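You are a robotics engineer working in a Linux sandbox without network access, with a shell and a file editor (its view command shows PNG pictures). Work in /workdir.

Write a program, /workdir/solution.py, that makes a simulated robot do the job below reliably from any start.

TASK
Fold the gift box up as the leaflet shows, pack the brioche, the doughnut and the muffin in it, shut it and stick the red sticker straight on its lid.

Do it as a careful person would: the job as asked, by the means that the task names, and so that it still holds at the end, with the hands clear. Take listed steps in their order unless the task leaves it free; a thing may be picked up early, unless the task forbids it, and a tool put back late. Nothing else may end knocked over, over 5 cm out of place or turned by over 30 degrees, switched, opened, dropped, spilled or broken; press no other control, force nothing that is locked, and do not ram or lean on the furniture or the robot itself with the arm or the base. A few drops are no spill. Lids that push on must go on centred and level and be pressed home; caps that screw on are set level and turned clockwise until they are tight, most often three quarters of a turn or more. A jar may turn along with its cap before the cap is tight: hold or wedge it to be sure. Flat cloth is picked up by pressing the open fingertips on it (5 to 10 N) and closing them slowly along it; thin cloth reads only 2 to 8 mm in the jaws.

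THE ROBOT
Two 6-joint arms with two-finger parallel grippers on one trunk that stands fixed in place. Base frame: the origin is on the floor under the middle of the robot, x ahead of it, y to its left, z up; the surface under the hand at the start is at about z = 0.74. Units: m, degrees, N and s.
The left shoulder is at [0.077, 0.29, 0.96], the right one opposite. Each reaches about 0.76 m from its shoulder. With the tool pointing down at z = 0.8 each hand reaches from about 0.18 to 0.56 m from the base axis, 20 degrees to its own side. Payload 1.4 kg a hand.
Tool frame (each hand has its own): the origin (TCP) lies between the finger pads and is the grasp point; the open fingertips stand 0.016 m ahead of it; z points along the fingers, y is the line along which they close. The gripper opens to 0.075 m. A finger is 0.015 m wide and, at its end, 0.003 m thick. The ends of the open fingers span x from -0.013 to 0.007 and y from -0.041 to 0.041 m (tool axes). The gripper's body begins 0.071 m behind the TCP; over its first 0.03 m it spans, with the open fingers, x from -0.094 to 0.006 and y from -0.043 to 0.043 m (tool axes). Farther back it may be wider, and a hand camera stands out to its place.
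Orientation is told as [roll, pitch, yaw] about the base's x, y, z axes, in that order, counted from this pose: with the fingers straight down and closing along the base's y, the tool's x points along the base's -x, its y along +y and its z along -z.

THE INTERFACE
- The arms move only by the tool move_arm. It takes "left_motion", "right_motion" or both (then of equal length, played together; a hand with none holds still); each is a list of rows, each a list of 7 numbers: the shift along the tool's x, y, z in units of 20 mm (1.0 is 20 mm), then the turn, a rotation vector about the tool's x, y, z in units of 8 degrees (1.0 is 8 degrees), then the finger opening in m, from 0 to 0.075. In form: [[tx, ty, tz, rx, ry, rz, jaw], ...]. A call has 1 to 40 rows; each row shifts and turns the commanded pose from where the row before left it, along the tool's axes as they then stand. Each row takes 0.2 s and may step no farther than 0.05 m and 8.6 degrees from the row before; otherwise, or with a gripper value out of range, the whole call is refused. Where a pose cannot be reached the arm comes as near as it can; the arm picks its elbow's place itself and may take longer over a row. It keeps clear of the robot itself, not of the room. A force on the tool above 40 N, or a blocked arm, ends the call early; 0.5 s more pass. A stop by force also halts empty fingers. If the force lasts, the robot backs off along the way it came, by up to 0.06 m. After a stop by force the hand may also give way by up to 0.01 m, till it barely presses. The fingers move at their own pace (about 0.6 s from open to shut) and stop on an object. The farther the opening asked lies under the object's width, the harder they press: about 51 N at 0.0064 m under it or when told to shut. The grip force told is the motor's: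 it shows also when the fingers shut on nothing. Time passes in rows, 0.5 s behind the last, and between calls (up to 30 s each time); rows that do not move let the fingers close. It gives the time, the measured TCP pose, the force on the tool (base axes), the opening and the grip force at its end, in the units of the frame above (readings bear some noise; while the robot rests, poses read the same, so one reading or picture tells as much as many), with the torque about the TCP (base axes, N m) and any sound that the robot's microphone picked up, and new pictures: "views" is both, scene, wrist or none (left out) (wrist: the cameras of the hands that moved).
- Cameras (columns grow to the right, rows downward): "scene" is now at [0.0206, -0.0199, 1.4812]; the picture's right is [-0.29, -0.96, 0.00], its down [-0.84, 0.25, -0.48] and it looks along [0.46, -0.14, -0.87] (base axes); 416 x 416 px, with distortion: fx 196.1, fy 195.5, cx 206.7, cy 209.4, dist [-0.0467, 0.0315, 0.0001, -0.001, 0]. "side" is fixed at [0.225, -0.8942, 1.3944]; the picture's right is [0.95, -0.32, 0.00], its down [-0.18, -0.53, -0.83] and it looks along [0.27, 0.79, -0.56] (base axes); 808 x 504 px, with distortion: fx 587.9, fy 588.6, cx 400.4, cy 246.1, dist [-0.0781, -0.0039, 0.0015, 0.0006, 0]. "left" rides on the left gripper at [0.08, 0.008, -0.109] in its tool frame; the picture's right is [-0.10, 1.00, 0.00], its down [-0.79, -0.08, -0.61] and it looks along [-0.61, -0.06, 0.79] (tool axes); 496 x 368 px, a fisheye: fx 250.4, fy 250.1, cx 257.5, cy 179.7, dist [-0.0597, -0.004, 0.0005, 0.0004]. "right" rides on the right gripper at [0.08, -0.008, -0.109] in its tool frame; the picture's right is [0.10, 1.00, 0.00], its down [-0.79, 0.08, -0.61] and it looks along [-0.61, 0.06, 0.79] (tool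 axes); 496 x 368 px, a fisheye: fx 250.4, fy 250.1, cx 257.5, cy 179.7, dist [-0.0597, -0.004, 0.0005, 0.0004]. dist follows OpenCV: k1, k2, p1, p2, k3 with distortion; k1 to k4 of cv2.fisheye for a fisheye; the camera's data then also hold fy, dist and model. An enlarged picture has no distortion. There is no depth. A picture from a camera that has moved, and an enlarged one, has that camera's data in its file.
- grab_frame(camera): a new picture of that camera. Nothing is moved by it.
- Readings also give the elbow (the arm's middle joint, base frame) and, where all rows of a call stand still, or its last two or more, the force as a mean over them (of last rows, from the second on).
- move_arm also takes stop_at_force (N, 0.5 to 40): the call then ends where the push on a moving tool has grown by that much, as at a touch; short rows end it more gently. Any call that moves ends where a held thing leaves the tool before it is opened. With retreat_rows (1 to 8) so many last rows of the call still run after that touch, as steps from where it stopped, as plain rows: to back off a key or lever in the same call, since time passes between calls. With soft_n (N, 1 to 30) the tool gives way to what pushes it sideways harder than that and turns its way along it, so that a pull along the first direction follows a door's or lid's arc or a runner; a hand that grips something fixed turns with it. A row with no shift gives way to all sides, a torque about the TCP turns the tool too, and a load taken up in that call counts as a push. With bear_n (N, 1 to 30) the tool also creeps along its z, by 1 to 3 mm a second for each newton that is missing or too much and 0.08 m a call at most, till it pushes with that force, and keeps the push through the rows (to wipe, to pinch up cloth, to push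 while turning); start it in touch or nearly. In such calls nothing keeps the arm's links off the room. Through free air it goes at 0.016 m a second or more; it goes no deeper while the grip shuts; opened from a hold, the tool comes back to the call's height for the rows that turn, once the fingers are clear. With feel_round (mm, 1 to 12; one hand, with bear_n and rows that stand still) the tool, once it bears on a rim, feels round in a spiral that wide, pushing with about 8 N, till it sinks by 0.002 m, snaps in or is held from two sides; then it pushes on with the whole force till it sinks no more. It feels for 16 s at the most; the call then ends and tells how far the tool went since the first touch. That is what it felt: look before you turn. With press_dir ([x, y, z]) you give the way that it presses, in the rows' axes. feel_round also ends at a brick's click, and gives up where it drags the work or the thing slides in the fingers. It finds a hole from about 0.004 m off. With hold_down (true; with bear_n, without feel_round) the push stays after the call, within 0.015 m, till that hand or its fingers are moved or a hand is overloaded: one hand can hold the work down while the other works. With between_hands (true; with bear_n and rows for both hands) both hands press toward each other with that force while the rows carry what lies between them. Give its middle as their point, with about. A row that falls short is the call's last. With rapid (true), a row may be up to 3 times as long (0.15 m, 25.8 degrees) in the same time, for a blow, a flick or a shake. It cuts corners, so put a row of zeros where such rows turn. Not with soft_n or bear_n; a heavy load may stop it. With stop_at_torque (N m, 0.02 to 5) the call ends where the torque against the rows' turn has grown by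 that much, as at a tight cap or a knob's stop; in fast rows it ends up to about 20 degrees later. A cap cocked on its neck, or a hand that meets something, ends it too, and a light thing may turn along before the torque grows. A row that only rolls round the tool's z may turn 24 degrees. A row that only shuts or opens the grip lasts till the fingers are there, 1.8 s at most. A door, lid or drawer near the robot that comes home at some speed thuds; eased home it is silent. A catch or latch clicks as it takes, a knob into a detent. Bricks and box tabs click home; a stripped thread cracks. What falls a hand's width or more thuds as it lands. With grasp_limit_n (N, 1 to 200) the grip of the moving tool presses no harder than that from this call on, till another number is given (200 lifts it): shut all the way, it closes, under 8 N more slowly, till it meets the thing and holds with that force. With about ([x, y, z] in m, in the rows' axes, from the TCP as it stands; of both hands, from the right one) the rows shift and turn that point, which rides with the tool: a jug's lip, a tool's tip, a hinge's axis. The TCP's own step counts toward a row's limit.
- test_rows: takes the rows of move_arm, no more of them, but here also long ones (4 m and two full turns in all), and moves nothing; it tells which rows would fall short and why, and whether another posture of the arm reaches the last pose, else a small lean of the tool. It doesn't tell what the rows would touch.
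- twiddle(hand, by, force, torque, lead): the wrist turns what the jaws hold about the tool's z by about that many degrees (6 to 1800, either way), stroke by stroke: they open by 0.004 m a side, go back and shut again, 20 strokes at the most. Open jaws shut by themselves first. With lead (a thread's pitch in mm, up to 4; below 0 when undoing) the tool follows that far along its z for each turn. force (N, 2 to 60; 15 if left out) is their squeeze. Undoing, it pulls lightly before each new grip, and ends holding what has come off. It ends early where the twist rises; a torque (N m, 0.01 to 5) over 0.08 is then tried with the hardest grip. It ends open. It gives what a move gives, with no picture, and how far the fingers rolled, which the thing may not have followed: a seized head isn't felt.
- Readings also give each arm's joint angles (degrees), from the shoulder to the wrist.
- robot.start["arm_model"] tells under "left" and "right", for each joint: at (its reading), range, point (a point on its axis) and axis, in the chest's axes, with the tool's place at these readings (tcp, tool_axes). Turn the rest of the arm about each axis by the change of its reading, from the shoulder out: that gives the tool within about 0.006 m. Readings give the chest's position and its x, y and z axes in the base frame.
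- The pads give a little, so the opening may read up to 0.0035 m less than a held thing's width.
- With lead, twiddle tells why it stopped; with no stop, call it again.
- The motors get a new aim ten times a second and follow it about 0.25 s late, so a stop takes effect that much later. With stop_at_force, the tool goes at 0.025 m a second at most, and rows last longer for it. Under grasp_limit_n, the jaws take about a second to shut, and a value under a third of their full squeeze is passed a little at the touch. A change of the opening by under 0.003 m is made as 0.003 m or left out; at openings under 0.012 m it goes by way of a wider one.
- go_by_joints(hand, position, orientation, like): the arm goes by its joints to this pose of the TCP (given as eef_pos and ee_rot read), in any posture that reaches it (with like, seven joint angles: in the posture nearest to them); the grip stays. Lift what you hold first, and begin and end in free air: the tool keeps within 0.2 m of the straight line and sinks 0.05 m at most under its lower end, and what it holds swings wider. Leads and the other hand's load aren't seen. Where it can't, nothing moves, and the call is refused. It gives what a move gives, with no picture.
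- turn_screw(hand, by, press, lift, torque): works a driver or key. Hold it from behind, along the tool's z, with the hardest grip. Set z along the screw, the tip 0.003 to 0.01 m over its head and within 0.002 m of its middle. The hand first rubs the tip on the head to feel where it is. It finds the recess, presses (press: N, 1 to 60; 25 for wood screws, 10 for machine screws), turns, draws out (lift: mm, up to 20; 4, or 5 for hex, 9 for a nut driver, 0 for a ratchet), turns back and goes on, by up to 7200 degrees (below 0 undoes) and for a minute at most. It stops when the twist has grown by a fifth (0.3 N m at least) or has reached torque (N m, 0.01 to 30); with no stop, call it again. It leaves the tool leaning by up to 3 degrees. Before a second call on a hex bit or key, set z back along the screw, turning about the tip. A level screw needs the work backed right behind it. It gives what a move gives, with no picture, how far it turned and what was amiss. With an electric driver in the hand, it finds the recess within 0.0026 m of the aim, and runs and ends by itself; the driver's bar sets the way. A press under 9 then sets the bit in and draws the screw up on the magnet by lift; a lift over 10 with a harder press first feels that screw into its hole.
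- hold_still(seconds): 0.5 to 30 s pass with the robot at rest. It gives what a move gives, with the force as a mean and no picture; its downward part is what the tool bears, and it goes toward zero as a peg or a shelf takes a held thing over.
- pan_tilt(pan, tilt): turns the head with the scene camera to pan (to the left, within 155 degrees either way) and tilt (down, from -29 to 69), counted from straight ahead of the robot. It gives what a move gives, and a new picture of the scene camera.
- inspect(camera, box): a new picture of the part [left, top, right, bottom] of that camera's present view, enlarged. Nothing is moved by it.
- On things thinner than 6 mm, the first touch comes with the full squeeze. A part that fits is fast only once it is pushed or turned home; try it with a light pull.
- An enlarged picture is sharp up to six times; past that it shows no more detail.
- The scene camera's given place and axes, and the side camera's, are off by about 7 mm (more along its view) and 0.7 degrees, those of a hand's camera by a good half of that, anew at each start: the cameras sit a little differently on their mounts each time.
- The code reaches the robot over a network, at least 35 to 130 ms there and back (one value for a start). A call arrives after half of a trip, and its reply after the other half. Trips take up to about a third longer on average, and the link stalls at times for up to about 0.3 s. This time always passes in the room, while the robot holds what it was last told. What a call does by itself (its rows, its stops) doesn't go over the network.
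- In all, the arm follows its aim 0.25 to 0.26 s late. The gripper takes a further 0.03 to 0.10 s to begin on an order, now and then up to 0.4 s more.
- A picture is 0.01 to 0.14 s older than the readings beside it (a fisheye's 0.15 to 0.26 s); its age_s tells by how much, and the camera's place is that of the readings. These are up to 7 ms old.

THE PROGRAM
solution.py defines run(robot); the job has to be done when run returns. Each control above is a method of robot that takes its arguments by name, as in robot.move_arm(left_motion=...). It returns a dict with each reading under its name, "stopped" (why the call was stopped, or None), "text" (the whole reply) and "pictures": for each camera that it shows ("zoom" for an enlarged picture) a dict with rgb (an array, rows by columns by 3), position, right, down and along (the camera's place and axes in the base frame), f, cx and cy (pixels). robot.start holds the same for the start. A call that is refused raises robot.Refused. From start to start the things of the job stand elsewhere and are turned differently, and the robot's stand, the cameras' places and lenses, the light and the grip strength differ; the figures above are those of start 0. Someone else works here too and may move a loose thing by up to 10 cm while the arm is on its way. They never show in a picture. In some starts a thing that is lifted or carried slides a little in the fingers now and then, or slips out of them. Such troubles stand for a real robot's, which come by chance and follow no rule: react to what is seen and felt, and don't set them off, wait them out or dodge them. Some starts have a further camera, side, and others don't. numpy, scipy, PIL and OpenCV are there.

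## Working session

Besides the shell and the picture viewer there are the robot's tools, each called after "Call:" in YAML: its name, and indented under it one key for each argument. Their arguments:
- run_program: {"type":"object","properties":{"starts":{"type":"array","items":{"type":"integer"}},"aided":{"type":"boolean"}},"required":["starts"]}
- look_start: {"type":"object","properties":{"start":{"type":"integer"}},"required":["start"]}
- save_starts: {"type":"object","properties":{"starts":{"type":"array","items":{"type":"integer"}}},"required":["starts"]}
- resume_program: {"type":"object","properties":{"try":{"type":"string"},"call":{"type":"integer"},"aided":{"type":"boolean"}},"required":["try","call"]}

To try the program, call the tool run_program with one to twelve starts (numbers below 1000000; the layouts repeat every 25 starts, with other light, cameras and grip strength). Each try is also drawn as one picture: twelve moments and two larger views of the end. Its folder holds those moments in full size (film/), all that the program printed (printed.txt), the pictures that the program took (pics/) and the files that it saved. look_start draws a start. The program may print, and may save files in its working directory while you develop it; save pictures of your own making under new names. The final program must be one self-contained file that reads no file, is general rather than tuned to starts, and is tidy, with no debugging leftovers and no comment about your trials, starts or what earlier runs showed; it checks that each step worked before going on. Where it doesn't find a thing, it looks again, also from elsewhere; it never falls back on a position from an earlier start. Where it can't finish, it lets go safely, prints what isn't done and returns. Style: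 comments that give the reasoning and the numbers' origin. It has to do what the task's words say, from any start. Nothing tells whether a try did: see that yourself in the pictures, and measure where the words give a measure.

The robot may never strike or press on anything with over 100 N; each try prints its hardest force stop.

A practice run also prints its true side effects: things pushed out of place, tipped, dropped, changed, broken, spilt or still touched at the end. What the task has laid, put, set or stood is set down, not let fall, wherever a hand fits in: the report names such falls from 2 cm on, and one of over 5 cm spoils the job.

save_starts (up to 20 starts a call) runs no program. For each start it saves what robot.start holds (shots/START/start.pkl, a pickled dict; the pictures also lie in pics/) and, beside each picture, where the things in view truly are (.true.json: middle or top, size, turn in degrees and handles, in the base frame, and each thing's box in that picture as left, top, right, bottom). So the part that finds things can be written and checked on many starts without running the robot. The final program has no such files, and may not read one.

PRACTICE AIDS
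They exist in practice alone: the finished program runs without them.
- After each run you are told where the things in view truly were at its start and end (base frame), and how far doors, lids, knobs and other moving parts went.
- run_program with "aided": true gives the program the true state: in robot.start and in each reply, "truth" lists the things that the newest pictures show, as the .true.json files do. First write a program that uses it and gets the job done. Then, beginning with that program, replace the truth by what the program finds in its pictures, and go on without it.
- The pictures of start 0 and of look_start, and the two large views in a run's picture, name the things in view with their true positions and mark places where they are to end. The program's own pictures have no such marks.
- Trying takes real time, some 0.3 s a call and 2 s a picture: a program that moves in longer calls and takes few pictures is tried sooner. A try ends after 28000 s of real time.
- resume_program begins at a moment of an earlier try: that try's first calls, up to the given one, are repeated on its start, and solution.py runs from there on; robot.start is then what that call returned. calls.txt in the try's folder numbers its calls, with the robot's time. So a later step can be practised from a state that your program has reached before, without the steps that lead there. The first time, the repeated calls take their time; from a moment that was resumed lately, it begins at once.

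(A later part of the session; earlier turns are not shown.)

```bash
cd /workdir && cat src/b_vision.py src/d_move.py
```

```text
# ---------------------------------------------------------------- pictures

class View:
    """A picture and its camera; the columns of R are the picture's right, down and line of sight."""

    def __init__(self, picture):
        self.data, self.rgb = picture, picture["rgb"]
        self.p = vec(*picture["position"])
        self.R = np.stack([picture["right"], picture["down"], picture["along"]], 1).astype(float)
        self.focal = vec(picture["f"], picture.get("fy", picture["f"]))
        self.centre = vec(picture["cx"], picture["cy"])

    def move(self, R, t):
        self.p, self.R = R @ self.p + t, R @ self.R
        return self

    def project(self, points):
        d = (points - self.p) @ self.R
        flat, k = d[..., :2] / np.maximum(d[..., 2:], 1e-3), self.data.get("dist")
        if k is not None:
            r = np.linalg.norm(flat, axis=-1, keepdims=True) + 1e-9
            if self.data["model"] == "fisheye":
                angle = np.arctan(r)
                flat = flat * angle * np.polyval([*k[::-1], 1], angle**2) / r
            else:
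                # The two tangential terms are under half a pixel and are left out.
                flat = flat * np.polyval([k[4], k[1], k[0], 1], r**2)
        return flat * self.focal + self.centre

    def rays(self, pixels):
        """Directions through pixels of an enlarged picture, which has no distortion."""
        flat = (np.asarray(pixels, float) - self.centre) / self.focal
        return unit(np.concatenate([flat, np.ones_like(flat[..., :1])], -1) @ self.R.T)

    def on_level(self, pixels, z):
        rays = self.rays(pixels)
        return self.p + rays * (z - self.p[2]) / rays[..., 2:]

    def colours(self, points, image):
        pixels = self.project(points).astype(np.float32).reshape(len(points), -1, 2)
        found = cv2.remap(image, pixels[..., 0], pixels[..., 1], cv2.INTER_LINEAR)
        return found.reshape(points.shape[:-1] + image.shape[2:])

    def plan(self, centre, half, cell):
        """The picture laid out on the level plane through centre: a grid of points, and their colours."""
        steps = np.arange(-round(half / cell), round(half / cell) + 1) * cell
        points = centre + steps[:, None, None] * U + steps[:, None] * V
        return points, self.colours(points, self.rgb).astype(np.float32)


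def is_pink(rgb):
    """Pink has more red than green, and, unlike wood or pastry, about as much blue as green."""
    r, g, b = np.moveaxis(rgb.astype(np.float32), -1, 0)
    tone = (r - g) / (r + g + 20)
    return (tone > 0.045) & (tone < 0.33) & (b > 0.82 * g)


def is_green(rgb):
    r, g, b = np.moveaxis(rgb, -1, 0)
    return (g > 1.12 * r) & (g > 1.05 * b)


def outline_samples():
    """Points every 4 mm along all panels' outlines: owner, place, direction and outward normal."""
    rows = []
    for owner, (_, _, outline) in enumerate(PANELS.values()):
        corners = np.c_[outline, np.zeros(len(outline))] / 1000
        following = np.roll(corners, -1, 0)
        up = unit(np.cross(corners, following).sum(0))
        for a, b in zip(corners, following):
            count = int(np.linalg.norm(b - a) / 0.004 + 0.3)
            rows += [(owner, a + (b - a) * (k + 0.5) / count, unit(b - a), np.cross(unit(b - a), up))
                     for k in range(count)]
    return [np.array(column) for column in zip(*rows)]


def carried_by(hinge):
    """Which panels move when this hinge turns."""
    def hangs_on(name):
        return name is not None and (name == hinge or hangs_on(PANELS[name][0]))
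    return np.array([hangs_on(name) for name in PANELS])


OWNER, EDGE_AT, EDGE_ALONG, EDGE_OUT = outline_samples()
CARRIED = {hinge: carried_by(hinge) for hinge in HINGES}


def placed_frames(box):
    frames = panel_frames(box.angles).values()
    return np.array([box.R @ R for R, _ in frames]), np.array([box.p + box.R @ t for _, t in frames])


def first_panel(frames, eye, rays):
    """The panel that each ray meets first, or -1."""
    nearest, who = np.full(len(rays), np.inf), np.full(len(rays), -1)
    for index, (R, t, mask) in enumerate(zip(*frames, MASKS.values())):
        origin, d = (eye - t) @ R, rays @ R
        along = -origin[2] / np.where(np.abs(d[:, 2]) < 1e-9, 1e-9, d[:, 2])
        cell = np.clip(np.round((origin[:2] + along[:, None] * d[:, :2]) * 2000 + 550), 0, 1099).astype(int)
        hit = mask[cell[:, 0], cell[:, 1]] & (along > 0) & (along < nearest)
        nearest[hit], who[hit] = along[hit], index
    return who


def hidden(eye, points, balls):
    """Whether one of the balls, or the plate under the robot's shoulders, hides each point from the eye."""
    centres, radii = balls
    rays, offsets = unit(points - eye), centres - eye
    along = rays @ offsets.T
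    miss = np.sum(offsets**2, 1) - along**2
    by_ball = (miss < radii**2) & (along > 0.05) & (along < np.linalg.norm(points - eye, axis=-1)[..., None])
    by_plate = (eye[2] > PLATE_TOP) & (eye[0] + rays[..., 0] * (PLATE_TOP - eye[2]) / rays[..., 2] < PLATE_FRONT + 0.012)
    return by_ball.any(-1) | by_plate & (points[..., 2] < PLATE_TOP)


class Edges:
    """The box's edges that a camera should see, and how the picture changes across each."""

    def __init__(self, view, box, balls, reach, only=None):
        Rs, ts = frames = placed_frames(box)
        index = np.arange(len(OWNER)) if only is None else np.flatnonzero(only[OWNER])
        R = Rs[OWNER[index]]
        points = np.einsum("nij,nj->ni", R, EDGE_AT[index]) + ts[OWNER[index]]
        sight = unit(points - view.p)
        across = unit(np.cross(sight, np.einsum("nij,nj->ni", R, EDGE_ALONG[index])) + 1e-12)
        facing = np.einsum("nij,nj,ni->n", R, EDGE_OUT[index], across)
        across *= np.sign(facing)[:, None]
        behind = first_panel(frames, view.p, points + 0.003 * across - view.p)
        seen = first_panel(frames, view.p, points - 0.0012 * across - view.p) == OWNER[index]
        # Two panels that lie nearly parallel are lit alike and show no edge between them.
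        seen &= (behind < 0) | (np.abs(np.sum(Rs[behind][:, :, 2] * R[:, :, 2], 1)) < 0.97)
        pixel = view.project(points)
        seen &= (pixel > 4).all(1) & (pixel < np.array(view.rgb.shape[1::-1]) - 4).all(1)
        seen &= (np.abs(facing) > 0.15) & ~hidden(view.p, points, balls)
        self.index, self.points, self.across = index[seen], points[seen], across[seen]
        self.outline = behind[seen] < 0
        # The card is 1.5 mm thick, so its outline stands out from its middle plane.
        self.proud = 0.00075 * np.abs(np.sum(R[seen][:, :, 2] * self.across, 1))
        self.offsets = np.linspace(-1, 1, 61) * (reach + 0.004)
        self.strength = np.zeros((seen.sum(), 61))
        if seen.any():
            self.measure(view, reach)

    def measure(self, view, reach):
        if not hasattr(view, "smooth"):
            view.smooth = cv2.GaussianBlur(view.rgb.astype(np.float32), (0, 0), 0.8)
        line = self.points[:, None] + (self.proud[:, None] + self.offsets)[..., None] * self.across[:, None]
        rgb = view.colours(line, view.smooth)
        pixel = np.median(np.linalg.norm(self.points - view.p, axis=1)) / view.focal[0]
        gap = int(np.clip(np.ceil(max(0.001, 1.8 * pixel) / (self.offsets[1] - self.offsets[0])), 1, 12))
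        inside, outside = rgb[:, :-2 * gap], rgb[:, 2 * gap:]
        red = (inside[..., 0] - inside[..., 1]) - (outside[..., 0] - outside[..., 1])
        against_room = np.where(is_pink(outside), 0, np.maximum(red, 0) / (inside[..., 0] + 10))
        shade = np.abs(np.log((inside.sum(-1) + 10) / (outside.sum(-1) + 10)))
        against_card = np.where(is_pink(outside), np.maximum(shade - 0.02, 0), 0)
        step = np.where(self.outline[:, None], against_room, against_card) * is_pink(inside)
        self.strength[:, gap:-gap] = step
        self.strength[:, np.abs(self.offsets) > reach + 0.002] = 0
        self.gap = gap

    def found(self, reach):
        """How far out each edge was found, and how much that is to be trusted."""
        best = (np.sqrt(self.strength) * np.exp(-0.5 * (self.offsets / reach)**2)).argmax(1)[:, None]
        window = np.clip(best + np.arange(-2 * self.gap, 2 * self.gap + 1), 0, 60)
        strength = np.take_along_axis(self.strength, window, 1)
        weight = np.maximum(strength - 0.5 * strength.max(1, keepdims=True), 0)
        offset = (weight * self.offsets[window]).sum(1) / (weight.sum(1) + 1e-9)
        return offset, np.minimum(strength.max(1) / 0.08, 1)


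def fit_box(view, box, balls, pivot, doubt, hinges, start=np.zeros(6), reaches=(0.014, 0.008, 0.004, 0.0025, 0.0025)):
    """Fits the box to a picture. doubt is the covariance of its shift and turn about the pivot;
    hinges gives the spread of each angle in degrees. Returns the box, the shift and turn, the
    covariance of all that was fitted, and the share of the edges that were found in place."""
    names = list(hinges)
    prior = np.zeros((6 + len(names),) * 2)
    prior[:6, :6] = np.linalg.inv(doubt)
    prior[6:, 6:] = np.diag(1 / np.radians([hinges[name] for name in names])**2)

    def changed(x):
        angles = {name: box.angles[name] + np.degrees(change) for name, change in zip(names, x[6:])}
        return Box(turn(x[3:6]) @ box.R, pivot + x[:3] + turn(x[3:6]) @ (box.p - pivot), {**box.angles, **angles})

    x = np.r_[start, np.zeros(len(names))]
    fitted = changed(x)
    for reach in reaches:
        edges = Edges(view, fitted, balls, reach)
        if len(edges.index) < 12:
            return box, np.zeros(6), np.linalg.inv(prior), 0
        offset, trust = edges.found(reach)
        target = edges.points + offset[:, None] * edges.across
        owner = OWNER[edges.index]
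        for _ in range(4):
            Rs, ts = placed_frames(fitted)
            points = np.einsum("nij,nj->ni", Rs[owner], EDGE_AT[edges.index]) + ts[owner]
            miss = np.sum((points - target) * edges.across, 1)
            columns = [edges.across, np.cross(points - pivot, edges.across)]
            for name in names:
                k, (axis, at) = list(PANELS).index(name), PANELS[name][1]
                spin = Rs[k] @ np.cross(np.eye(3)[axis], W) * np.sign(at)
                motion = np.cross(spin, points - ts[k] - Rs[k][:, axis] * at / 1000)
                columns.append((np.sum(motion * edges.across, 1) * CARRIED[name][owner])[:, None])
            J = np.hstack(columns)
            # Neighbouring samples share their errors, hence 1.5 mm each though an edge is found to 0.3 mm.
            weight = trust / (1 + (miss / max(0.0008, reach / 4))**2) / 0.0015**2
            # Edges within the outline are easily mistaken for each other or for shadows.
            weight *= np.where(edges.outline, 1, 0.15)
            information = prior + J.T @ (J * weight[:, None])
            x -= np.linalg.solve(information, J.T @ (weight * miss) + prior @ x)
            fitted = changed(x)
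    share = np.mean(((trust > 0.3) & (np.abs(miss) < 0.0015))[edges.outline]) if edges.outline.any() else 0
    return fitted, x[:6], np.linalg.inv(information), share


def scan_hinge(view, box, balls, name, low, high):
    """The box with the angle at which the edges that hang on this hinge match the picture best."""
    axis, at = PANELS[name][1]

    def score(trial):
        edges = Edges(view, trial, balls, 0.008, CARRIED[name])
        here, inside, outside = (np.minimum(edges.strength[:, np.abs(edges.offsets - shift) < 0.003].max(1) / 0.08, 1)
                                 for shift in (0, -0.007, 0.007))
        # An edge counts by what it has over its surroundings, and less near the crease, where it hardly moves.
        lever = np.minimum(np.abs(EDGE_AT[edges.index, axis] - at / 1000) / 0.02, 1)
        return lever @ (here - (inside + outside) / 2 - 0.15) - abs(trial.angles[name] - box.angles[name]) / 15

    return max((box.folded({name: angle}) for angle in np.arange(low, high + 1, 3.0)), key=score)


def match_box(view, box, balls, pivot, doubt, ranges):
    """Like fit_box, where some hinges may stand anywhere in a range of angles."""
    spreads = {name: 10 if name in ranges else 0.5 if name == "base" else 2 for name in HINGES}
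    best = fit_box(view, box, balls, pivot, doubt, spreads)
    # If that fails, the fit starts anew from far out along each main axis of the doubt.
    scale = vec(1, 1, 1, 0.15, 0.15, 0.15)
    values, axes = np.linalg.eigh(doubt * np.outer(scale, scale))
    for start in [np.zeros(6)] + [k * np.sqrt(values[n]) * axes[:, n] / scale for n in (5, 4, 3) for k in (2, -2)]:
        if best[3] < 0.5:
            fit = fit_box(view, box, balls, pivot, doubt, spreads, start, (0.03, 0.02, 0.012, 0.007, 0.004, 0.0025))
            best = max(best, fit, key=lambda fit: fit[3])
    scanned = best[0]
    for name, (low, high) in ranges.items():
        scanned = scan_hinge(view, scanned, balls, name, low, high)
    if any(abs(scanned.angles[name] - best[0].angles[name]) > 4 for name in ranges):
        box = box.folded({name: scanned.angles[name] for name in ranges})
        return fit_box(view, box, balls, pivot, doubt, spreads, best[1])
    return best


def search_box(view, shapes, balls, turns, half):
    """Each shape of the box, shifted and turned so that it covers as much pink and as little else
    as it can. The best comes first."""
    cell, side, place = 0.006, 60, shapes[0].p
    points, rgb = view.plan(place, half + cell * side, cell)
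    pink = np.where(hidden(view.p, points, balls) | (rgb.sum(-1) == 0), 0, 2 * is_pink(rgb) - 1).astype(np.float32)

    def cover(box, angle):
        rays = place + (box.surface() - place) @ rot(W, angle).T - view.p
        shadow = view.p + rays * (TABLE - view.p[2]) / rays[:, 2:] - place
        template = np.zeros((2 * side + 1,) * 2, np.float32)
        template[tuple(np.clip(np.round(shadow[:, :2] / cell).astype(int) + side, 0, 2 * side).T)] = 1
        match = cv2.matchTemplate(pink, cv2.morphologyEx(template, cv2.MORPH_CLOSE, np.ones((3, 3))), cv2.TM_CCORR)
        row, column = np.unravel_index(match.argmax(), match.shape)
        return -match.max(), Box(rot(W, angle) @ box.R, points[row + side, column + side], box.angles)

    found = [min((cover(box, angle) for angle in turns), key=itemgetter(0)) for box in shapes]
    return [box for _, box in sorted(found, key=itemgetter(0))]


# Green over red and blue over red, each from and to. The card has about 0.77 and 0.8, the table 1.25 and 1.
PASTRIES = {"brioche": (0.42, 0.72, 0, 0.29), "doughnut": (0.86, 1.06, 0.6, 0.97), "muffin": (0.4, 0.74, 0.29, 0.58)}


def find_pastry(view, name, near, half, possible=None):
    """Where a round patch of the pastry's colour is, 50 mm across, and how clearly it stands out.
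    possible tells of points whether a pastry can be seen there."""
    points, rgb = view.plan(near, half + 0.04, 0.002)
    r, g, b = np.moveaxis(cv2.GaussianBlur(rgb, (0, 0), 1), -1, 0)
    g_low, g_high, b_low, b_high = PASTRIES[name]
    mask = (g > g_low * r) & (g < g_high * r) & (b > b_low * r) & (b < b_high * r)
< truncated lines 283-292 >
...r _ in range(2 * int(score.max() > 0)):
        place = points[mask & (np.linalg.norm(points - place, axis=-1) < 0.033)].mean(0)
    return place, score.max()


def map_table(view):
    """The green table's near and left edges, and points on the leaflets that stand on it."""
    points, rgb = view.plan(vec(0.55, -0.05, TABLE), 0.55, 0.005)
    r, g, b = np.moveaxis(rgb, -1, 0)
    green = is_green(rgb)
    level = np.median(g[green])
    green = cv2.morphologyEx((green & (g > 0.55 * level)).astype(np.uint8), cv2.MORPH_OPEN, np.ones((3, 3))) > 0
    # In some light the robot's plate looks green, too.
    green &= points[..., 0] > PLATE_FRONT - 0.008
    # The table's front face is green too, and shows as 10 mm more of it.
    near, left = np.percentile(points[green, 0], 0.3) + 0.008, np.percentile(points[green, 1], 99.7)
    white = (np.minimum(r, b) > 0.68 * g) & (g > 0.88 * r) & (g > 1.45 * level)
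    white = cv2.morphologyEx(white.astype(np.uint8), cv2.MORPH_CLOSE, np.ones((3, 3)))
    _, labels, stats, _ = cv2.connectedComponentsWithStats(white)
    paper = (labels > 0) & (stats[labels, 4] > 500) & (points[..., 0] > near + 0.2)
    columns = np.flatnonzero(paper.any(0))[::3]
    foot = points[paper.argmax(0)[columns], columns]
    # A leaflet leans back by half its height.
    return near, left, (foot[:, None] + np.arange(0, 0.26, 0.02)[:, None] * vec(0.5, 0, 1)).reshape(-1, 3)


def map_clutter(sights, sticker, edge):
    """Points on whatever stands to the right of the feeder, taken to be as tall as the packets, 160 mm.
    Each sight is a view and the arms that hide some of it."""
    seen = bare = False
    for view, (centres, radii) in sights:
        points, rgb = view.plan(vec(0.45, -0.6, TABLE), 0.36, 0.006)
        seen |= ~hidden(view.p, points, (np.vstack([centres, sticker.world((45, 0, -35))]), np.r_[radii + 0.015, 0.105]))
        bare |= is_green(cv2.GaussianBlur(rgb, (0, 0), 0.7))
    taken = seen & ~bare & (points[..., 0] > edge + 0.015) & (points[..., 1] < sticker.p[1] - 0.08)
    taken = cv2.morphologyEx(taken.astype(np.uint8), cv2.MORPH_OPEN, np.ones((3, 3))) > 0
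    return (points[::3, ::3][taken[::3, ::3], None] + np.arange(0, 0.17, 0.02)[:, None] * W).reshape(-1, 3)


def redness(rgb):
    """About 0.6 on the sticker, 0.2 to 0.35 on the pink card, and 0 on whatever is white or grey."""
    r, g, b = np.moveaxis(rgb.astype(np.float32), -1, 0)
    return (r - np.maximum(g, b)) / (r + 15)


def search_sticker(view, near, half):
    """The frame of the red oblong of the sticker's size that lies level; u points away from the robot."""
    points, rgb = view.plan(near, half, 0.001)
    red = cv2.morphologyEx((redness(rgb) > 0.42) & (rgb[..., 2] > 0.75 * rgb[..., 1]) * np.uint8(1), cv2.MORPH_CLOSE, np.ones((7, 7)))
    found = []
    for contour in cv2.findContours(red, cv2.RETR_EXTERNAL, cv2.CHAIN_APPROX_NONE)[0]:
        (column, row), sides, angle = cv2.minAreaRect(contour)
        yaw = (45 - angle) % 90 - 45
        found.append((np.abs(np.sort(sides) - (60, 70)).max(), Box(rot(W, yaw), points[round(row), round(column)])))
    miss, frame = min(found, key=lambda pair: pair[0], default=(99, None))
    return frame if miss < 12 else None


def sticker_outline():
    """Points every 2.5 mm round the sticker, 70 by 60 mm, and the direction of the edge at each."""
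    corners = np.array([(-35, -30, 0), (35, -30, 0), (35, 30, 0), (-35, 30, 0)], float)
    rows = [(a + (b - a) * k, unit(b - a)) for a, b in zip(corners, np.roll(corners, -1, 0))
            for k in np.linspace(0.06, 0.94, 24)]
    return [np.array(column) for column in zip(*rows)]


def fit_sticker(view, frame, balls, shift, degrees):
    """Fits the flat sticker to a picture, given how far it may be shifted and turned about each of
    its axes. Returns its frame, and the share of its edges in view that were found in place."""
    at, along = sticker_outline()
    red = cv2.GaussianBlur(redness(view.rgb), (0, 0), 0.7)
    prior = np.diag(1 / np.r_[np.multiply(shift, np.ones(3)), np.radians(degrees) * np.ones(3)]**2)
    x, fitted = np.zeros(6), frame
    for reach in (0.016, 0.01, 0.006, 0.003):
        points = fitted.world(at)
        across = unit(np.cross(points - view.p, along @ fitted.R.T))
        across *= np.sign(np.sum(across * (points - fitted.p), 1))[:, None]
        offsets = np.arange(-reach - 0.001, reach + 0.0011, 0.00025)
        line = view.colours(points[:, None] + offsets[:, None] * across[:, None], red)
        drop = np.where(line[:, :-8] > 0.38, np.maximum(line[:, :-8] - line[:, 8:] - 0.08, 0), 0)
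        # The print makes edges too, so the outermost one counts.
        last = drop.shape[1] - 1 - np.argmax(drop[:, ::-1] > 0.03, 1)
        drop *= np.abs(np.arange(drop.shape[1]) - last[:, None] + 4) <= 5
        seen = ~hidden(view.p, points, balls)
        found = seen & (drop.max(1) > 0.03)
        if found.sum() < 15:
            return frame, 0
        target = points + across * (drop @ offsets[4:-4] / (drop.sum(1) + 1e-9))[:, None]
        for _ in range(5):
            points = fitted.world(at)
            miss = np.sum((points - target) * across, 1)
            J = np.hstack([across @ frame.R, np.cross(points - fitted.p, across) @ frame.R])
            weight = found / (1 + (miss / (reach / 4))**2) / 0.001**2
            x -= np.linalg.solve(prior + J.T @ (J * weight[:, None]), J.T @ (weight * miss) + prior @ x)
            fitted = Box(frame.R @ turn(x[3:]), frame.p + frame.R @ x[:3])
    return fitted, np.mean((found & (np.abs(miss) < 0.001))[seen])


# ---------------------------------------------------------------- moving the pastries and the box

def leaning(side, outward, forward=0, camera=-1):
    """Tool axes with the jaws along the box's u and the camera inward (1: outward). The hand leans
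    out to its side, and toward the lid, by so many degrees."""
    return rot(V, forward) @ rot(U, -side * outward) @ tool(W, camera * side * U)


def pastry_aim(place, yaw, height=0, jaw=34):
    """The hand round a pastry. It leans by 35 degrees, which keeps it clear of the open lid."""
    return Aim(vec(*place[:2], TABLE + 0.021 + height / 1000), rot(W, yaw) @ rot(V, -35) @ tool(W, V), jaw / 1000)


def hold_aim(box, side, jaw=0):
    """The upright front wall in the jaws, 30 mm deep, on the hand's own side."""
    return aim(box, box.on("front", -78, 55 * side, front=87), leaning(side, 25, -3, 1), jaw)


class Mover(Worker):
    def best_yaw(self, *places):
        """The direction from which the left hand takes a pastry best at all these places, and its margin."""
        yaws = np.arange(-120, 46, 15)
        goals = [pastry_aim(place, yaw, height, 70) for yaw in yaws for place in places for height in (12, 65)]
        hand = self.hands[1]
        margins = np.minimum(hand.ease_of(goals, self.room(hand)), 20).reshape(len(yaws), -1).min(1)
        best = np.argmax(margins - np.abs(yaws + 15) / 20)
        return yaws[best], margins[best]

    def take(self, name, *later):
        hand, place = self.hands[1], self.pastries.pop(name)

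        def spot(half):
            view = self.hand_view(hand)
            seen, score = find_pastry(view, name, vec(*place[:2], TABLE + 0.022), half)
            self.note_pastry(view, name, seen, score)
            if score < 0.25:
                raise Trouble(f"the left camera does not find the {name}")
            return seen

        for _ in range(3):
            yaw = self.best_yaw(place, *later)[0]
            hand.travel(pastry_aim(place, yaw, 60, 72))
            place, expected = spot(0.11), place
            if np.linalg.norm(place - expected) < 0.03:
                break
        hand.move(pastry_aim(place, yaw, 28, 72))
        hand.settle()
        place = spot(0.02)
        # Fingers that reach down to the table would pinch the card along with a pastry that stands on it.
        high = 6 * (cKDTree(self.box.surface()).query(place - 0.022 * W)[0] < 0.045)
        hand.move(pastry_aim(place, yaw, 28, 72), pastry_aim(place, yaw, high, 72), step=0.012)
        hand.settle()
        # A pastry of 50 mm pushes back with about 1 N at 34 mm, far under what dents it.
        hand.grip(34, 4)
        hand.laden = place, yaw, high
        self.note(f"taken {name} {yaw} {high}", hand, name)
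        hand.move(pastry_aim(place, yaw, 45), step=0.012)
        return yaw

    def set_down(self, place, yaw, floor=0):
        hand = self.hands[1]
        height = floor + hand.laden[2]
        hand.move(pastry_aim(place, yaw, height + 12), step=0.02)
        hand.settle()
        hand.move(pastry_aim(place, yaw, height), step=0.008)
        hand.settle(tolerance=0.003, rounds=1)
        self.note("put", hand, "pastry")
        hand.laden = None
        hand.grip(58, 4)
        hand.move(pastry_aim(place, yaw, 70, 58), step=0.02)

    def release(self):
        """A pastry that is still in the air is first put back where it came from."""
        hand = self.hands[1]
        if hand.laden and hand.pose()[0][2] > TABLE + 0.04:
            with suppress(Trouble):
                hand.travel(pastry_aim(*hand.laden[:2], 66))
                self.set_down(*hand.laden[:2])
        hand.laden = None
        super().release()

    def put_aside(self, name, gap, work):
        """Takes a pastry to a spot with a wide gap, far to the left and not in line with the work."""
        place = self.pastries.pop(name)
        spots = np.mgrid[self.edge + 0.045:0.66:0.015, 0:self.left_edge - 0.042:0.008, place[2]:1].reshape(3, -1).T
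        spots[:, 1] += self.left_edge - 0.042 - spots[:, 1].max()
        clear = np.minimum(gap(spots), cKDTree(self.obstacles()).query(spots)[0] - 0.025)
        cost = np.maximum(30 - 1000 * clear, 0)**2 / 100 - 25 * spots[:, 1] - 15 * np.minimum(np.abs(spots[:, 0] - work.p[0]), 0.16)
        reach = [joint_margin(joints(1, spots + 0.04 * W, pastry_aim(place, yaw).R)) for yaw in (-90, -45, 0)]
        spots = spots[np.argsort(cost + 99 * (np.max(reach, 0) < 12))[:90:2]]
        spot = next((spot for spot in spots if self.best_yaw(place, spot)[1] > 4), spots[0])
        self.pastries[name] = place
        yaw = self.take(name, spot)
        self.hands[1].move(pastry_aim(spot, yaw, 45))
        self.set_down(spot, yaw)
        self.find_pastries()

    def shape(self, **angles):
        return Box(ORIGIN.R, ORIGIN.p, {**self.box.angles, **angles})

    def station(self, shape, aims, pastries=True):
        return find_station(self.box, shape, aims, self.hands, self.obstacles() if pastries else self.fixed, self.edge)

    def best_side(self, shape, aims):
        """The side whose hand does a step best, given the step's aims for a side."""
        return min(self.hands, key=lambda side: self.station(shape, aims(side), False)[1])

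    def handiest(self, goals):
        """The hand that reaches its goals best where the box stands now."""
        room = Room(self.obstacles())
        return max(self.hands.values(), key=lambda hand: hand.ease_of(goals(hand.side), room).min())

    def make_room(self, shape, aims):
        """The best place for the box, once the pastries that are in the way have been put aside."""
        target, cost = self.station(shape, aims)
        best, least = self.station(shape, aims, False)
        if np.isinf(least):
            raise Trouble("there is no place on the table where the hands reach all that they must")
        # Moving pastries is only worth it for some 10 degrees or mm of margin.
        target = best if cost > least + 6 else target
        self.note(f"station {target.p[:2] * 1000} {heading(target.R):.0f} cost {cost:.1f} free {least:.1f}")
        swept = [place.p + footprint(shape) @ place.R.T for place in route(self.box, target, shape, self.fixed)]
        tree = cKDTree(np.vstack(swept)[:, :2])
        goals = [(side, goal.carried(ORIGIN, target)) for side, goal, *_ in aims]
        arms = [arm_balls(side, joints(side, goal.p, goal.R), goal.jaw) for side, goal in goals]
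        centres, radii = np.vstack([centres for centres, _ in arms]), np.hstack([radii for _, radii in arms])

        def gap(places):
            from_hands = np.min(np.linalg.norm(places[:, None] - centres, axis=-1) - radii, 1)
            return np.minimum(tree.query(places[:, :2])[0], from_hands) - 0.028

        for name in sorted(self.pastries, key=lambda name: -self.pastries[name][0]) * 2:
            if name in self.pastries and gap(self.pastries[name][None])[0] < 0.008:
                self.let_go(self.hands[1])
                self.put_aside(name, gap, target)
                if not any(hand.holding for hand in self.hands.values()):
                    stays = same_place(target, self.box)
                    self.survey()
                    target = self.box if stays else target
        return target

    def pinch(self, hand, limit=200):
        """Shuts the jaws on the card, which is 1.5 mm thick and reads 1.2 to 2."""
        hand.grip(0, limit)
        self.check_grip(hand)

    def check_grip(self, hand):
        if not 0.0007 < hand.width() < 0.004:
            hand.holding = False
            raise Trouble(f"the {hand.name} hand does not have the card")

    def hold(self, hand):
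        """Takes the box by its front wall."""
        if hand.holding:
            return
        self.let_go(self.hands[-hand.side])
        self.park(self.hands[-hand.side])
        self.approach(hand, hold_aim(self.box, hand.side, 40), 0.045, front=(60, 100))
        hand.move(hold_aim(self.box, hand.side, 40))
        hand.settle()
        self.pinch(hand)
        hand.holding, self.box.angles["front"] = True, 87
        self.note("holding", hand)

    def let_go(self, hand):
        if hand.holding:
            hand.lag, hand.holding = np.zeros(6), False
            hand.move(hand.goal.backed(0))
            hand.grip(40)
            hand.move(hand.goal.backed(0.045))
            self.park(hand)
            self.survey()

    def carry(self, hand, target, shape):
        """Takes the box, which the hand holds, to another place, 4 mm above the table."""
        box, held = self.box, hand.goal
        if same_place(box, target):
            return
        places = route(box, target, shape, self.obstacles())
        hand.move(*[held.carried(box, place).moved(0.004 * W) for place in places], held.carried(box, target))
        hand.settle([W])
        self.box = Box(target.R, target.p, box.angles)
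        self.note(f"carried {target.p[:2] * 1000} {heading(target.R):.0f}", hand)
        self.check_grip(hand)

    def move_box(self, holder, shape, aims):
        """Sets the box where the hands reach the aims, and leaves it in the holder's grip."""
        target = self.make_room(shape, [*aims, (holder.side, hold_aim(shape, holder.side))])
        self.hold(holder)
        if not same_place(self.box, target):
            self.park(self.hands[-holder.side])
        self.carry(holder, target, shape)
```

```bash
cd /workdir && cat src/e_walls.py src/f_sides.py
```

```text
# ---------------------------------------------------------------- the front and back walls
#
# A crease springs back by a good third, so each panel is bent far beyond where it is to stay:
# held at an angle for some seconds, it comes to rest at 0.63 times (angle - 7).

def pinch_aim(box, side, roll, press=0):
    """One fingertip presses on the base while the other pad carries the front wall's edge up."""
    now = box.angles["front"]
    inner = 70 - 56.2 * cos(now)
    # The edge keeps its place on the pad, since the pad's friction is far above the wall's slope.
    angle = roll + np.degrees(np.arcsin(min(0.95, sin(now) + inner / 56.2 * sin(roll))))
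    jaw = inner * cos(roll) + 56.2 * cos(angle - roll)
    R = tool(sin(roll) * U + cos(roll) * W, side * U)
    return aim(box, (inner - 52, 35 * side, 1.5), R, jaw, side, -press * W)


def over_aim(box, side, press=0, at=15):
    """The open jaws upright across the front wall's edge. They push so many mm inward of their middle."""
    start = pinch_aim(box, side, 0)
    tips = box.local(start.p) - 16 * W - 2.5 * U
    return aim(box, tips, box.R.T @ start.R, 75, 0, -press * W, at=tips + at * U)


def lifting_aims(side):
    lifted = Box(ORIGIN.R, ORIGIN.p, {"front": 20})
    return [(side, over_aim(ORIGIN, side, 24)), (side, over_aim(ORIGIN, side).backed(0.03)), (side, pinch_aim(lifted, side, 36))]


def tipping_aim(box, side, tip_up, front, depth=32, jaw=0, press=0):
    """The front wall so many mm deep in the jaws, while the base is tipped up about the back crease."""
    R = rot(V, tip_up + front) @ tool(-cos(38) * U + sin(38) * side * V, side * W)
    tip = box.on("front", depth - 108, 100 * side, base=-tip_up, front=front)
    return aim(box, tip, R, jaw, 0, -press * W, at=82 * U + 90 * side * V)


def grasp_aim(box, side, jaw=0):
    """The front wall in the jaws. A wall that is still near the table is drawn up as they close."""
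    tip_up, front = -box.angles["base"], box.angles["front"]
    return tipping_aim(box, side, tip_up, front if tip_up > 15 else max(front, 66), jaw=jaw)


def pin_aim(box, side, force=0):
    """Shut fingers press the back wall on the table, leaning out of the front wall's way."""
    return aim(box, (84, 98 * side, 1.5), tool(W + 0.5 * side * V, -side * U), 0, 0, -force * W)


def tipping_aims(side):
    pin = pin_aim(ORIGIN, -side)
    return [(side, tipping_aim(ORIGIN, side, 0, 66, jaw=62).backed(0.05), pin), (side, tipping_aim(ORIGIN, side, 78, 26), pin),
            (side, tipping_aim(ORIGIN, side, 55, 0, 74, 75), pin), (-side, pin)]


class Walls(Mover):
    def slide(self, target):
        """Drags the flat blank or the shut box towards a place under a fingertip of each hand, by 50 degrees at most."""
        box, room = self.box, Room(self.obstacles())
        places = route(box, target, self.shape(), self.obstacles())[:14]
        p, R = np.array([place.p for place in places]), np.array([place.R for place in places])
        # A big panel would spread the push to its corners, where the table's friction has more lever.
        spots, height, press, leans = [(78, 135), (0, 145), (0, 203), (165, 128), (-78, 135)], 1.5, 6, (0.15, 0.4, 0.7)
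        if box.angles["lid"] > 80:
            spots, height, press = [(-25, 92), (25, 92)], 57.5, 3
        elif box.angles["front"] > 3:
            spots, leans = spots[:-1], leans[:-1]

        def presses(side, spot, lean):
            tips = p + R @ vec(*spot, height) / 1000
            axes = tool(W + lean * unit(vec(0.06, 0.3 * side, TABLE) - tips.mean(0)), rot(W, 20 * side) @ V)
            # The soft arm has to be told of the table's friction, or it would stay 20 mm behind.
            pushes = [-press * W] + [press * (0.66 * unit(b - a + 1e-9) - W) for a, b in zip(tips, tips[1:])]
            lever = axes @ fingertip(0, 0)
            path = [Aim(tip - lever, axes, 0, np.r_[push, np.cross(lever, push)]) for tip, push in zip(tips, pushes)]
            return path, min(15, self.hands[side].ease_of(path, room).min()) - 8 * lean

        def merit(pair):
            (left, left_ease), (right, right_ease) = pair
            # The hands are widest some 120 mm behind the TCP.
            apart = min(a.backed(0.12).p[1] - b.backed(0.12).p[1] for a, b in zip(left, right))
            return min(left_ease, right_ease, (apart - 0.21) * 300) + 10 * np.linalg.norm(left[0].p - right[0].p)

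        options = [[presses(side, (u, k * v), lean) for u, v in spots for k in (1, -1) for lean in leans] for side in self.hands]
        best = max(product(*options), key=merit)
        paths = {hand: path for hand, (path, _) in zip(self.hands.values(), best)}
        self.note(f"spots {[box.local(path[0].p)[:2].round().tolist() for path in paths.values()]} {merit(best):.0f}")
        self.park(self.hands[-1])
        for hand, path in paths.items():
            self.approach(hand, path[0], 0.025)
            hand.move(path[0].backed(0.008))
            hand.settle()
        self.move({hand: [path[0].backed(0), *path] for hand, path in paths.items()}, step=0.015)
        self.box = places[-1]
        self.note("slid", self.hands[1])
        self.move({hand: [path[-1].moved(0.04 * W)] for hand, path in paths.items()}, step=0.015)
        self.survey()

    def slide_to(self, aims):
        """Slides the box to where the hands reach the aims."""
        for _ in range(7):
            target = self.make_room(self.shape(), aims)
            if same_place(target, self.box):
                break
            self.slide(target)

    def lift_front(self, hand):
        """One lift of the front wall, from over it. Each leaves it higher, so that the next gets a better grip."""
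        box, side = self.box, hand.side
        flat, start = box.angles["front"] < 4, over_aim(box, side)
        self.approach(hand, start)
        hand.move(start.backed(0.008))
        hand.settle()
        self.look(hand)
        # A push that began in the air would swing the soft wrist aside.
        hand.move(start.backed(-0.002), step=0.004)
        at = 15 if box.angles["front"] < 5 else 33
        hand.move(over_aim(box, side, 24, at), step=0.01)
        for _ in range(2 * flat):
            # The outer fingertip has to be on the table, 1.5 mm lower than the inner one, to catch the edge.
            high = hand.tip(-side)[2] - hand.tip(side)[2] + 1.5
            self.note(f"high {high:.1f}")
            if high > 0.7:
                at -= min(6 * high, 18)
                hand.move(over_aim(box, side, 24, at))
        hand.grip(0, 9)
        self.note("shut", hand)
        hand.move(*[pinch_aim(box, side, roll, 22).opened(0) for roll in np.linspace(0, 22 if flat else 36, 8)[1:]], step=0.01)
        self.note("rolled", hand)
        if not flat:
            self.wait(2)
        hand.jaw = min(0.075, hand.width() + 0.003)
        hand.move(hand.goal.moved(0.005 * W).opened(hand.jaw), start.moved(0.05 * W + 0.005 * box.R[:, 0]))

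    def raise_front(self):
        self.survey(front=(0, 75))
        side = self.best_side(self.shape(), lifting_aims)
        for lifts in range(12):
            # From 26 degrees on a finger fits under the wall; more is safer.
            if self.box.angles["front"] > (40 if lifts < 7 else 26):
                return
            if lifts % 3 == 0:
                # Each lift drags the blank a few mm. If the wall still lies flat, the other hand tries.
                side *= -1 if lifts and self.box.angles["front"] < 4 else 1
                self.slide_to(lifting_aims(side))
                self.calibrate_hands()
                self.park(self.hands[-side])
            self.lift_front(self.hands[side])
            self.survey(front=(0, 75))
        raise Trouble("the front wall stays down")

    def grasp_front(self, hand):
        start = grasp_aim(self.box, hand.side, 62).moved(self.box.R @ vec(-0.004, 0, -0.002))
        self.approach(hand, start, 0.05)
        hand.move(start)
        hand.settle()
        hand.move(grasp_aim(self.box, hand.side), step=0.002, grip=15)
        self.pinch(hand)
        self.note("grasped", hand)

    def pin_back(self, hand):
        at = lambda *args: pin_aim(self.box, hand.side, *args)
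        self.approach(hand, at(), 0.025)
        hand.move(at().backed(0.006))
        hand.settle()
        hand.move(at(), at(12), step=0.01)

    def bend_back(self, hand):
        """Nothing gets a grip on the flat lid, so the base is turned over it, by the front wall."""
        side, other, angles = hand.side, self.hands[-hand.side], self.box.angles
        at = lambda *args, **more: tipping_aim(self.box, side, *args, **more)
        bent = angles["back"] - angles["base"]
        if bent < 15:
            self.park(hand)
            self.pin_back(other)
            self.grasp_front(hand)
        else:
            self.grasp_front(hand)
            hand.move(at(bent, max(angles["front"], 66 - bent)), step=0.015)
            angles.update(base=-bent, back=0)
            self.carry(hand, self.station(self.shape(), tipping_aims(side)[1:])[0], self.shape())
            self.pin_back(other)
        hand.move(*[at(*way) for way in ((12, 66), (28, 57), (45, 46), (62, 36), (78, 26)) if way[0] > bent - 10], step=0.015)
        self.box.angles.update(base=-40, back=0, front=50)
        hand.settle(most=3)
        self.wait(3)
        self.note("first", hand)
        self.check_grip(hand)
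        # The front crease would give before the back one goes farther, so the jaws now take the base with it.
        hand.lag = np.zeros(6)
        hand.move(at(60, 30), at(42, 33))
        hand.grip(75)
        self.box.angles.update(base=-36, front=52)
        self.glance(base=(-60, -15), front=(30, 80))
        self.note(f"rest {self.box.angles['base']:.0f} {self.box.angles['front']:.0f}", hand)
        # The open jaws come in 18 degrees steeper than the base lies, to pass on both sides of it.
        hand.move(at(np.clip(18 - self.box.angles["base"], 40, 62), 0, 74, 75), step=0.015)
        hand.settle()
        self.note("deep", hand)
        self.pinch(hand, 15)
        hand.move(at(70, 0, 74), grip=200)
        self.box.angles.update(base=-65, front=5)
        self.glance(base=(-80, -20), front=(0, 70))
        self.note(f"70: {self.box.angles['base']:.0f} {self.box.angles['front']:.0f}", hand)
        if self.box.angles["front"] > 25 and self.box.angles["base"] > -55:
            self.box.angles.update(base=-30, front=55)
            raise Trouble(f"the {hand.name} hand does not have the base")
        other.move(other.goal.backed(0.03), step=0.015)
        self.box.angles.update(base=-80, front=15)
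        self.park(other)
        hand.move(at(88, 0, 74))
        aims = [(side, tipping_aim(ORIGIN, side, tip_up, 0, 74)) for tip_up in (88, 153)]
        self.carry(hand, self.station(self.shape(), aims)[0], self.shape())
        hand.move(at(95, 0, 74, press=6), at(120, 0, 74, press=6), at(140, 0, 74, press=8), at(151, 0, 74, press=9))
        hand.settle([W], 5, 0.004, 1)
        self.wait(6)
        self.note("held", hand)
        hand.lag = np.zeros(6)
        hand.move(at(120, 0, 74, press=4), at(90, 0, 74, press=1))
        hand.grip(60)
        self.note("open", hand)
        hand.move(at(88, 15, 32, 60), step=0.015)
        self.pinch(hand)
        self.note("shallow", hand)

    def set_front(self, hand):
        """Lays the base down again, which lifts the lid, and bends the front wall for good."""
        side = hand.side
        at = lambda *args, **more: tipping_aim(self.box, side, *args, **more)
        tipped = self.box.angles["base"] < -15
        aims = [(side, tipping_aim(ORIGIN, side, *way)) for way in ((0, 88), (0, 136), (88, 0))[:2 + tipped]]
        aims += [(holder, hold_aim(ORIGIN, holder)) for holder in self.hands]
        self.carry(hand, self.station(self.shape(base=0, front=88, back=30), aims)[0], self.shape())
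        hand.move(*[at(60, 30), at(30, 60)] * tipped, at(0, 88, press=3), step=0.02)
        self.box.angles.update(base=0, front=80, back=63, lid=3)
        hand.settle([W])
        self.note("down", hand)
        hand.move(at(0, 100, press=5), at(0, 118, press=6), at(0, 136, press=7))
        hand.settle([W], 4, 0.003, 1)
        self.wait(5)
        self.note("over", hand)
        hand.lag = np.zeros(6)
        hand.move(at(0, 110, press=4), at(0, 82, press=1))
        hand.grip(40)
        hand.move(hand.goal.moved(0.045 * W))
        self.park(hand)

    def raise_back(self):
        self.survey(base=(-96, 0), back=(0, 90), front=(0, 100))
        angles = self.box.angles
        # Either the base or the lid lies on the table.
        angles["base" if angles["back"] > -angles["base"] else "back"] = 0
        if angles["back"] - angles["base"] < 15:
            angles.update(base=0, back=0)
            hand = self.hands[self.best_side(self.shape(), tipping_aims)]
            self.slide_to(tipping_aims(hand.side))
        else:
            hand = self.handiest(lambda side: [grasp_aim(self.box, side, 62).backed(0.05), grasp_aim(self.box, side)])
        # The lid's weight opens the crease by 20 degrees when it is the lid that stands up.
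        if angles["back"] < 52 and angles["base"] > -76:
            self.bend_back(hand)
        else:
            self.grasp_front(hand)
        self.set_front(hand)
        self.survey(back=(30, 90), front=(45, 100), lid=(-9, 24))
        if self.box.angles["back"] < 52 or self.box.angles["front"] < 65:
            raise Trouble("the front and back walls do not stand")


# ---------------------------------------------------------------- the ears and the side walls

def ear_aim(box, side, wall, angle, off=5, force=0):
    """Shut fingers on the outside of an ear, 34 mm from its crease. At the back ear the hand leans
    out round the lid's wing, and then away from the lid."""
    name, end = f"{wall}_ear{SIDE_NAME[side]}", 1 if wall == "back" else -1
    height = np.interp(angle, (40, 130), (30, 15))
    tip, onward = (box.on(name, end * (52 + height), 147.5 * side, lift, **{name: angle}) for lift in (-off, 1 - off))
    if wall == "back":
        R = leaning(side, np.interp(angle, (40, 110), (38, 20)), np.interp(angle, (10, 100), (0, -23)))
    else:
        R = leaning(side, 22, np.interp(angle, (60, 145), (-12, 4)))
    return aim(box, tip, R, 0, 0, force * (onward - tip))


def nudge_aim(box, side, back, off=5):
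    """Shut fingers behind the top of the open lid."""
    return aim(box, box.on("tuck", 238, 70 * side, -off, back=back, lid=0, tuck=0), leaning(side, 35, -5, 1), 0)


def flap_aim(box, side, v, z, lean, jaw=0, push=(0, 0, 0)):
    """The outer fingertip at a place beside the box, with the jaws across the side wall."""
    R = rot(U, -side * lean) @ rot(V, -25) @ tool(W, V)
    return aim(box, (-15, v * side, z), R, jaw, side, vec(*push) * (1, side, 1))


class Sides(Walls):
    def fold_ear(self, hand, wall):
        box, side = self.box, hand.side
        name = f"{wall}_ear{SIDE_NAME[side]}"
        self.approach(hand, ear_aim(box, side, wall, 0, 16), 0.04, back=(50, 95))
        hand.move(ear_aim(box, side, wall, 0, 16))
        hand.settle()
        goals = []
        for angle in np.linspace(10, 150, 11):
            if wall == "back":
                # The push on the back ear first draws its wall upright and in the end leans it back.
                box.angles["back"] = np.interp(angle, (10, 40, 100, 150), (78, 86, 86, 80))
            goals.append(ear_aim(box, side, wall, angle, force=0.5 + angle / 120))
        hand.move(*goals, step=0.012)
        hand.settle()
        self.wait(4)
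        self.note(name, hand)
        hand.lag = np.zeros(6)
        hand.move(*[ear_aim(box, side, wall, angle) for angle in (130, 110, 90, 70)], step=0.015)
        hand.move(hand.goal.backed(0.05))
        box.angles[name] = 86
        self.park(hand)
        self.survey(back=(50, 95), **{name: (0, 100)})

    def draw_lid(self, hand):
        """The lid's weight has opened the back wall, whose ear would then prop up the side's top."""
        box, side = self.box, hand.side
        start = nudge_aim(box, side, box.angles["back"], 22)
        self.approach(hand, start, 0.04)
        hand.move(start, *[nudge_aim(box, side, k) for k in (85, 92, 96)], step=0.012)
        self.note("drawn", hand)
        hand.move(nudge_aim(box, side, 83, 12), nudge_aim(box, side, 83, 12).backed(0.04), step=0.012)
        box.angles.update(back=83, lid=6)

    def lift_flap(self, hand):
        """The holder tilts the box, so that a finger gets under the flap and can raise it."""
        box, side, holder = self.box, hand.side, self.hands[-hand.side]
        at = lambda *args: flap_aim(box, side, *args)
        held, pivot, R = holder.goal, box.world((0, -116 * side, 0)), rot(box.R[:, 0], 7 * side)
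        self.approach(hand, at(255, 16, 50), 0.02)
        # The box is lifted first; on the table it would turn in the jaws instead of tilting.
        holder.move(held.moved(0.009 * W))
        holder.settle(most=3, tolerance=0.003)
        holder.move(held.carried(box, Box(R @ box.R, pivot + R @ (box.p - pivot))).moved(0.002 * W))
        holder.settle(most=3, tolerance=0.002)
        hand.move(at(255, 14, 50))
        hand.settle()
        self.note("tilted", holder)
        hand.move(at(200, 14, 50), step=0.015)
        holder.lag = np.zeros(6)
        holder.move(*[held.backed(0)] * 3, held.pushing(-18 * W))
        self.note("under", hand)
        hand.move(at(180, 34, 50), at(174, 38, 50, 48), step=0.008)

    def roll_side(self, hand):
        """One finger raises the outer wall, while the other one curls the rest over the ears."""
        s, at = SIDE_NAME[hand.side], lambda *args: flap_aim(self.box, hand.side, *args)
        if self.box.angles["outer" + s] < 35:
            self.lift_flap(hand)
        else:
            self.approach(hand, at(175, 30, 52, 48))
            hand.move(at(175, 30, 52, 48))
            hand.settle()
        hand.move(at(151, 42, 52, 48), step=0.008)
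        self.note("up", hand)
        self.box = self.box.folded({"outer" + s: 51})
        if self.glance(**{"outer" + s: (0, 66)}) and self.box.angles["outer" + s] < 15:
            raise Trouble(f"the {hand.name} hand did not get under the flap")
        # This is how the flap comes to rest, should it be let go before its tabs are home.
        self.box = self.box.folded({"outer" + s: 51})
        hand.move(at(120, 42, 52, 48, (0, -2, 0)), step=0.008)
        hand.move(*[at(119, 42, lean, 40 + lean / 6, (0, -1.5, -1)) for lean in (38, 25, 12, 0)], degrees=4)
        hand.settle()
        self.note("over", hand)
        hand.move(at(118, 38, 0, 32), at(118, 30, 0, 26), step=0.005)

    def lock_side(self, hand):
        """Squeezes the inner wall upright and rocks it inward, till both its tabs have clicked home."""
        at, clicks = lambda *args: flap_aim(self.box, hand.side, *args), self.clicks
        for squeeze in (30, 50, 50):
            hand.move(at(118, 15, 0, 26), step=0.005)
            self.note("low", hand)
            hand.grip(0, squeeze)
            self.note("squeezed", hand)
            _, v, z = np.abs(hand.tip())
            for lean in range(0, -26, -5):
                if self.clicks < clicks + 2:
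                    hand.move(at(v - 2, z, lean, 0, (0, 0, -8)), step=0.01)
                    self.note(f"rocked {lean}", hand)
            hand.move(hand.goal.backed(0))
            hand.grip(14)
            hand.move(at(118, z, 0, 20), step=0.005)
            if self.clicks >= clicks + 2:
                break
        hand.grip(26)
        hand.move(hand.goal.moved(0.07 * W))

    def side_aims(self, side):
        """The aims for the back ear, for the front ear, and for the side wall."""
        upright = self.shape(back=85)
        ears = [[ear_aim(upright, side, wall, 0, 16).backed(0.04)] + [ear_aim(upright, side, wall, angle) for angle in (0, 80, 150)]
                for wall in ("back", "front")]
        wall = [flap_aim(upright, side, *place) for place in ((272, 28, 50), (255, 14, 50), (120, 42, 50))]
        wall.append(flap_aim(upright, side, 117, 17, -18, 0, (0, 0, -8)))
        return [[(side, goal, hold_aim(upright, -side)) for goal in goals] for goals in (*ears, wall)]

    def clamp(self, holder, aims, *later):
        """Holds the box down at a place for the aims; if it can, at one that suits the later aims too."""
        shape, together = self.shape(back=85), sum(later, aims)
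        if self.station(shape, [*together, (holder.side, hold_aim(shape, holder.side))])[1] < 9:
            aims = together
        self.move_box(holder, shape, aims)
        holder.move(holder.goal.pushing(-18 * W))
        self.survey(back=(50, 95))

    def build_side(self, hand):
        side, holder, s = hand.side, self.hands[-hand.side], SIDE_NAME[hand.side]
        aims = self.side_aims(side)
        for stage, wall in [(0, "back"), (1, "front")] * 2:
            if self.box.angles[f"{wall}_ear{s}"] < 70:
                self.clamp(holder, *aims[stage:])
                self.fold_ear(hand, wall)
        if self.box.angles["back"] < 83:
            start = nudge_aim(self.shape(), side, self.box.angles["back"], 22)
            self.clamp(holder, [(side, start), (side, start.backed(0.04))], aims[2])
            self.draw_lid(hand)
        self.clamp(holder, aims[2])
        self.roll_side(hand)
        self.lock_side(hand)
        self.note("rest", hand)
        self.park(hand)
        self.box = self.box.folded({"front": 89, "back": 88, "lid": 0, **{name + s: 90 for name in ("outer", "front_ear", "back_ear")}})
        # Only the tabs keep the wall upright.
        self.survey(**{"outer" + s: (0, 93)})
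        if self.box.angles["outer" + s] <= 76:
            raise Trouble(f"the {hand.name} side does not click home")
        self.box.angles["outer" + s] = 90

    def build_sides(self):
        self.survey(**{"outer" + s: (0, 93) for s in SIDE_NAME.values() if self.box.angles["outer" + s] <= 76})
        self.find_pastries()
        # The side with more room comes first; without its flap, the box can be moved away from what crowds the other.
        for side in sorted(self.hands, key=lambda side: self.station(self.shape(back=85), self.side_aims(side)[2])[1]):
            if self.box.angles["outer" + SIDE_NAME[side]] <= 76:
                self.build_side(self.hands[side])
```

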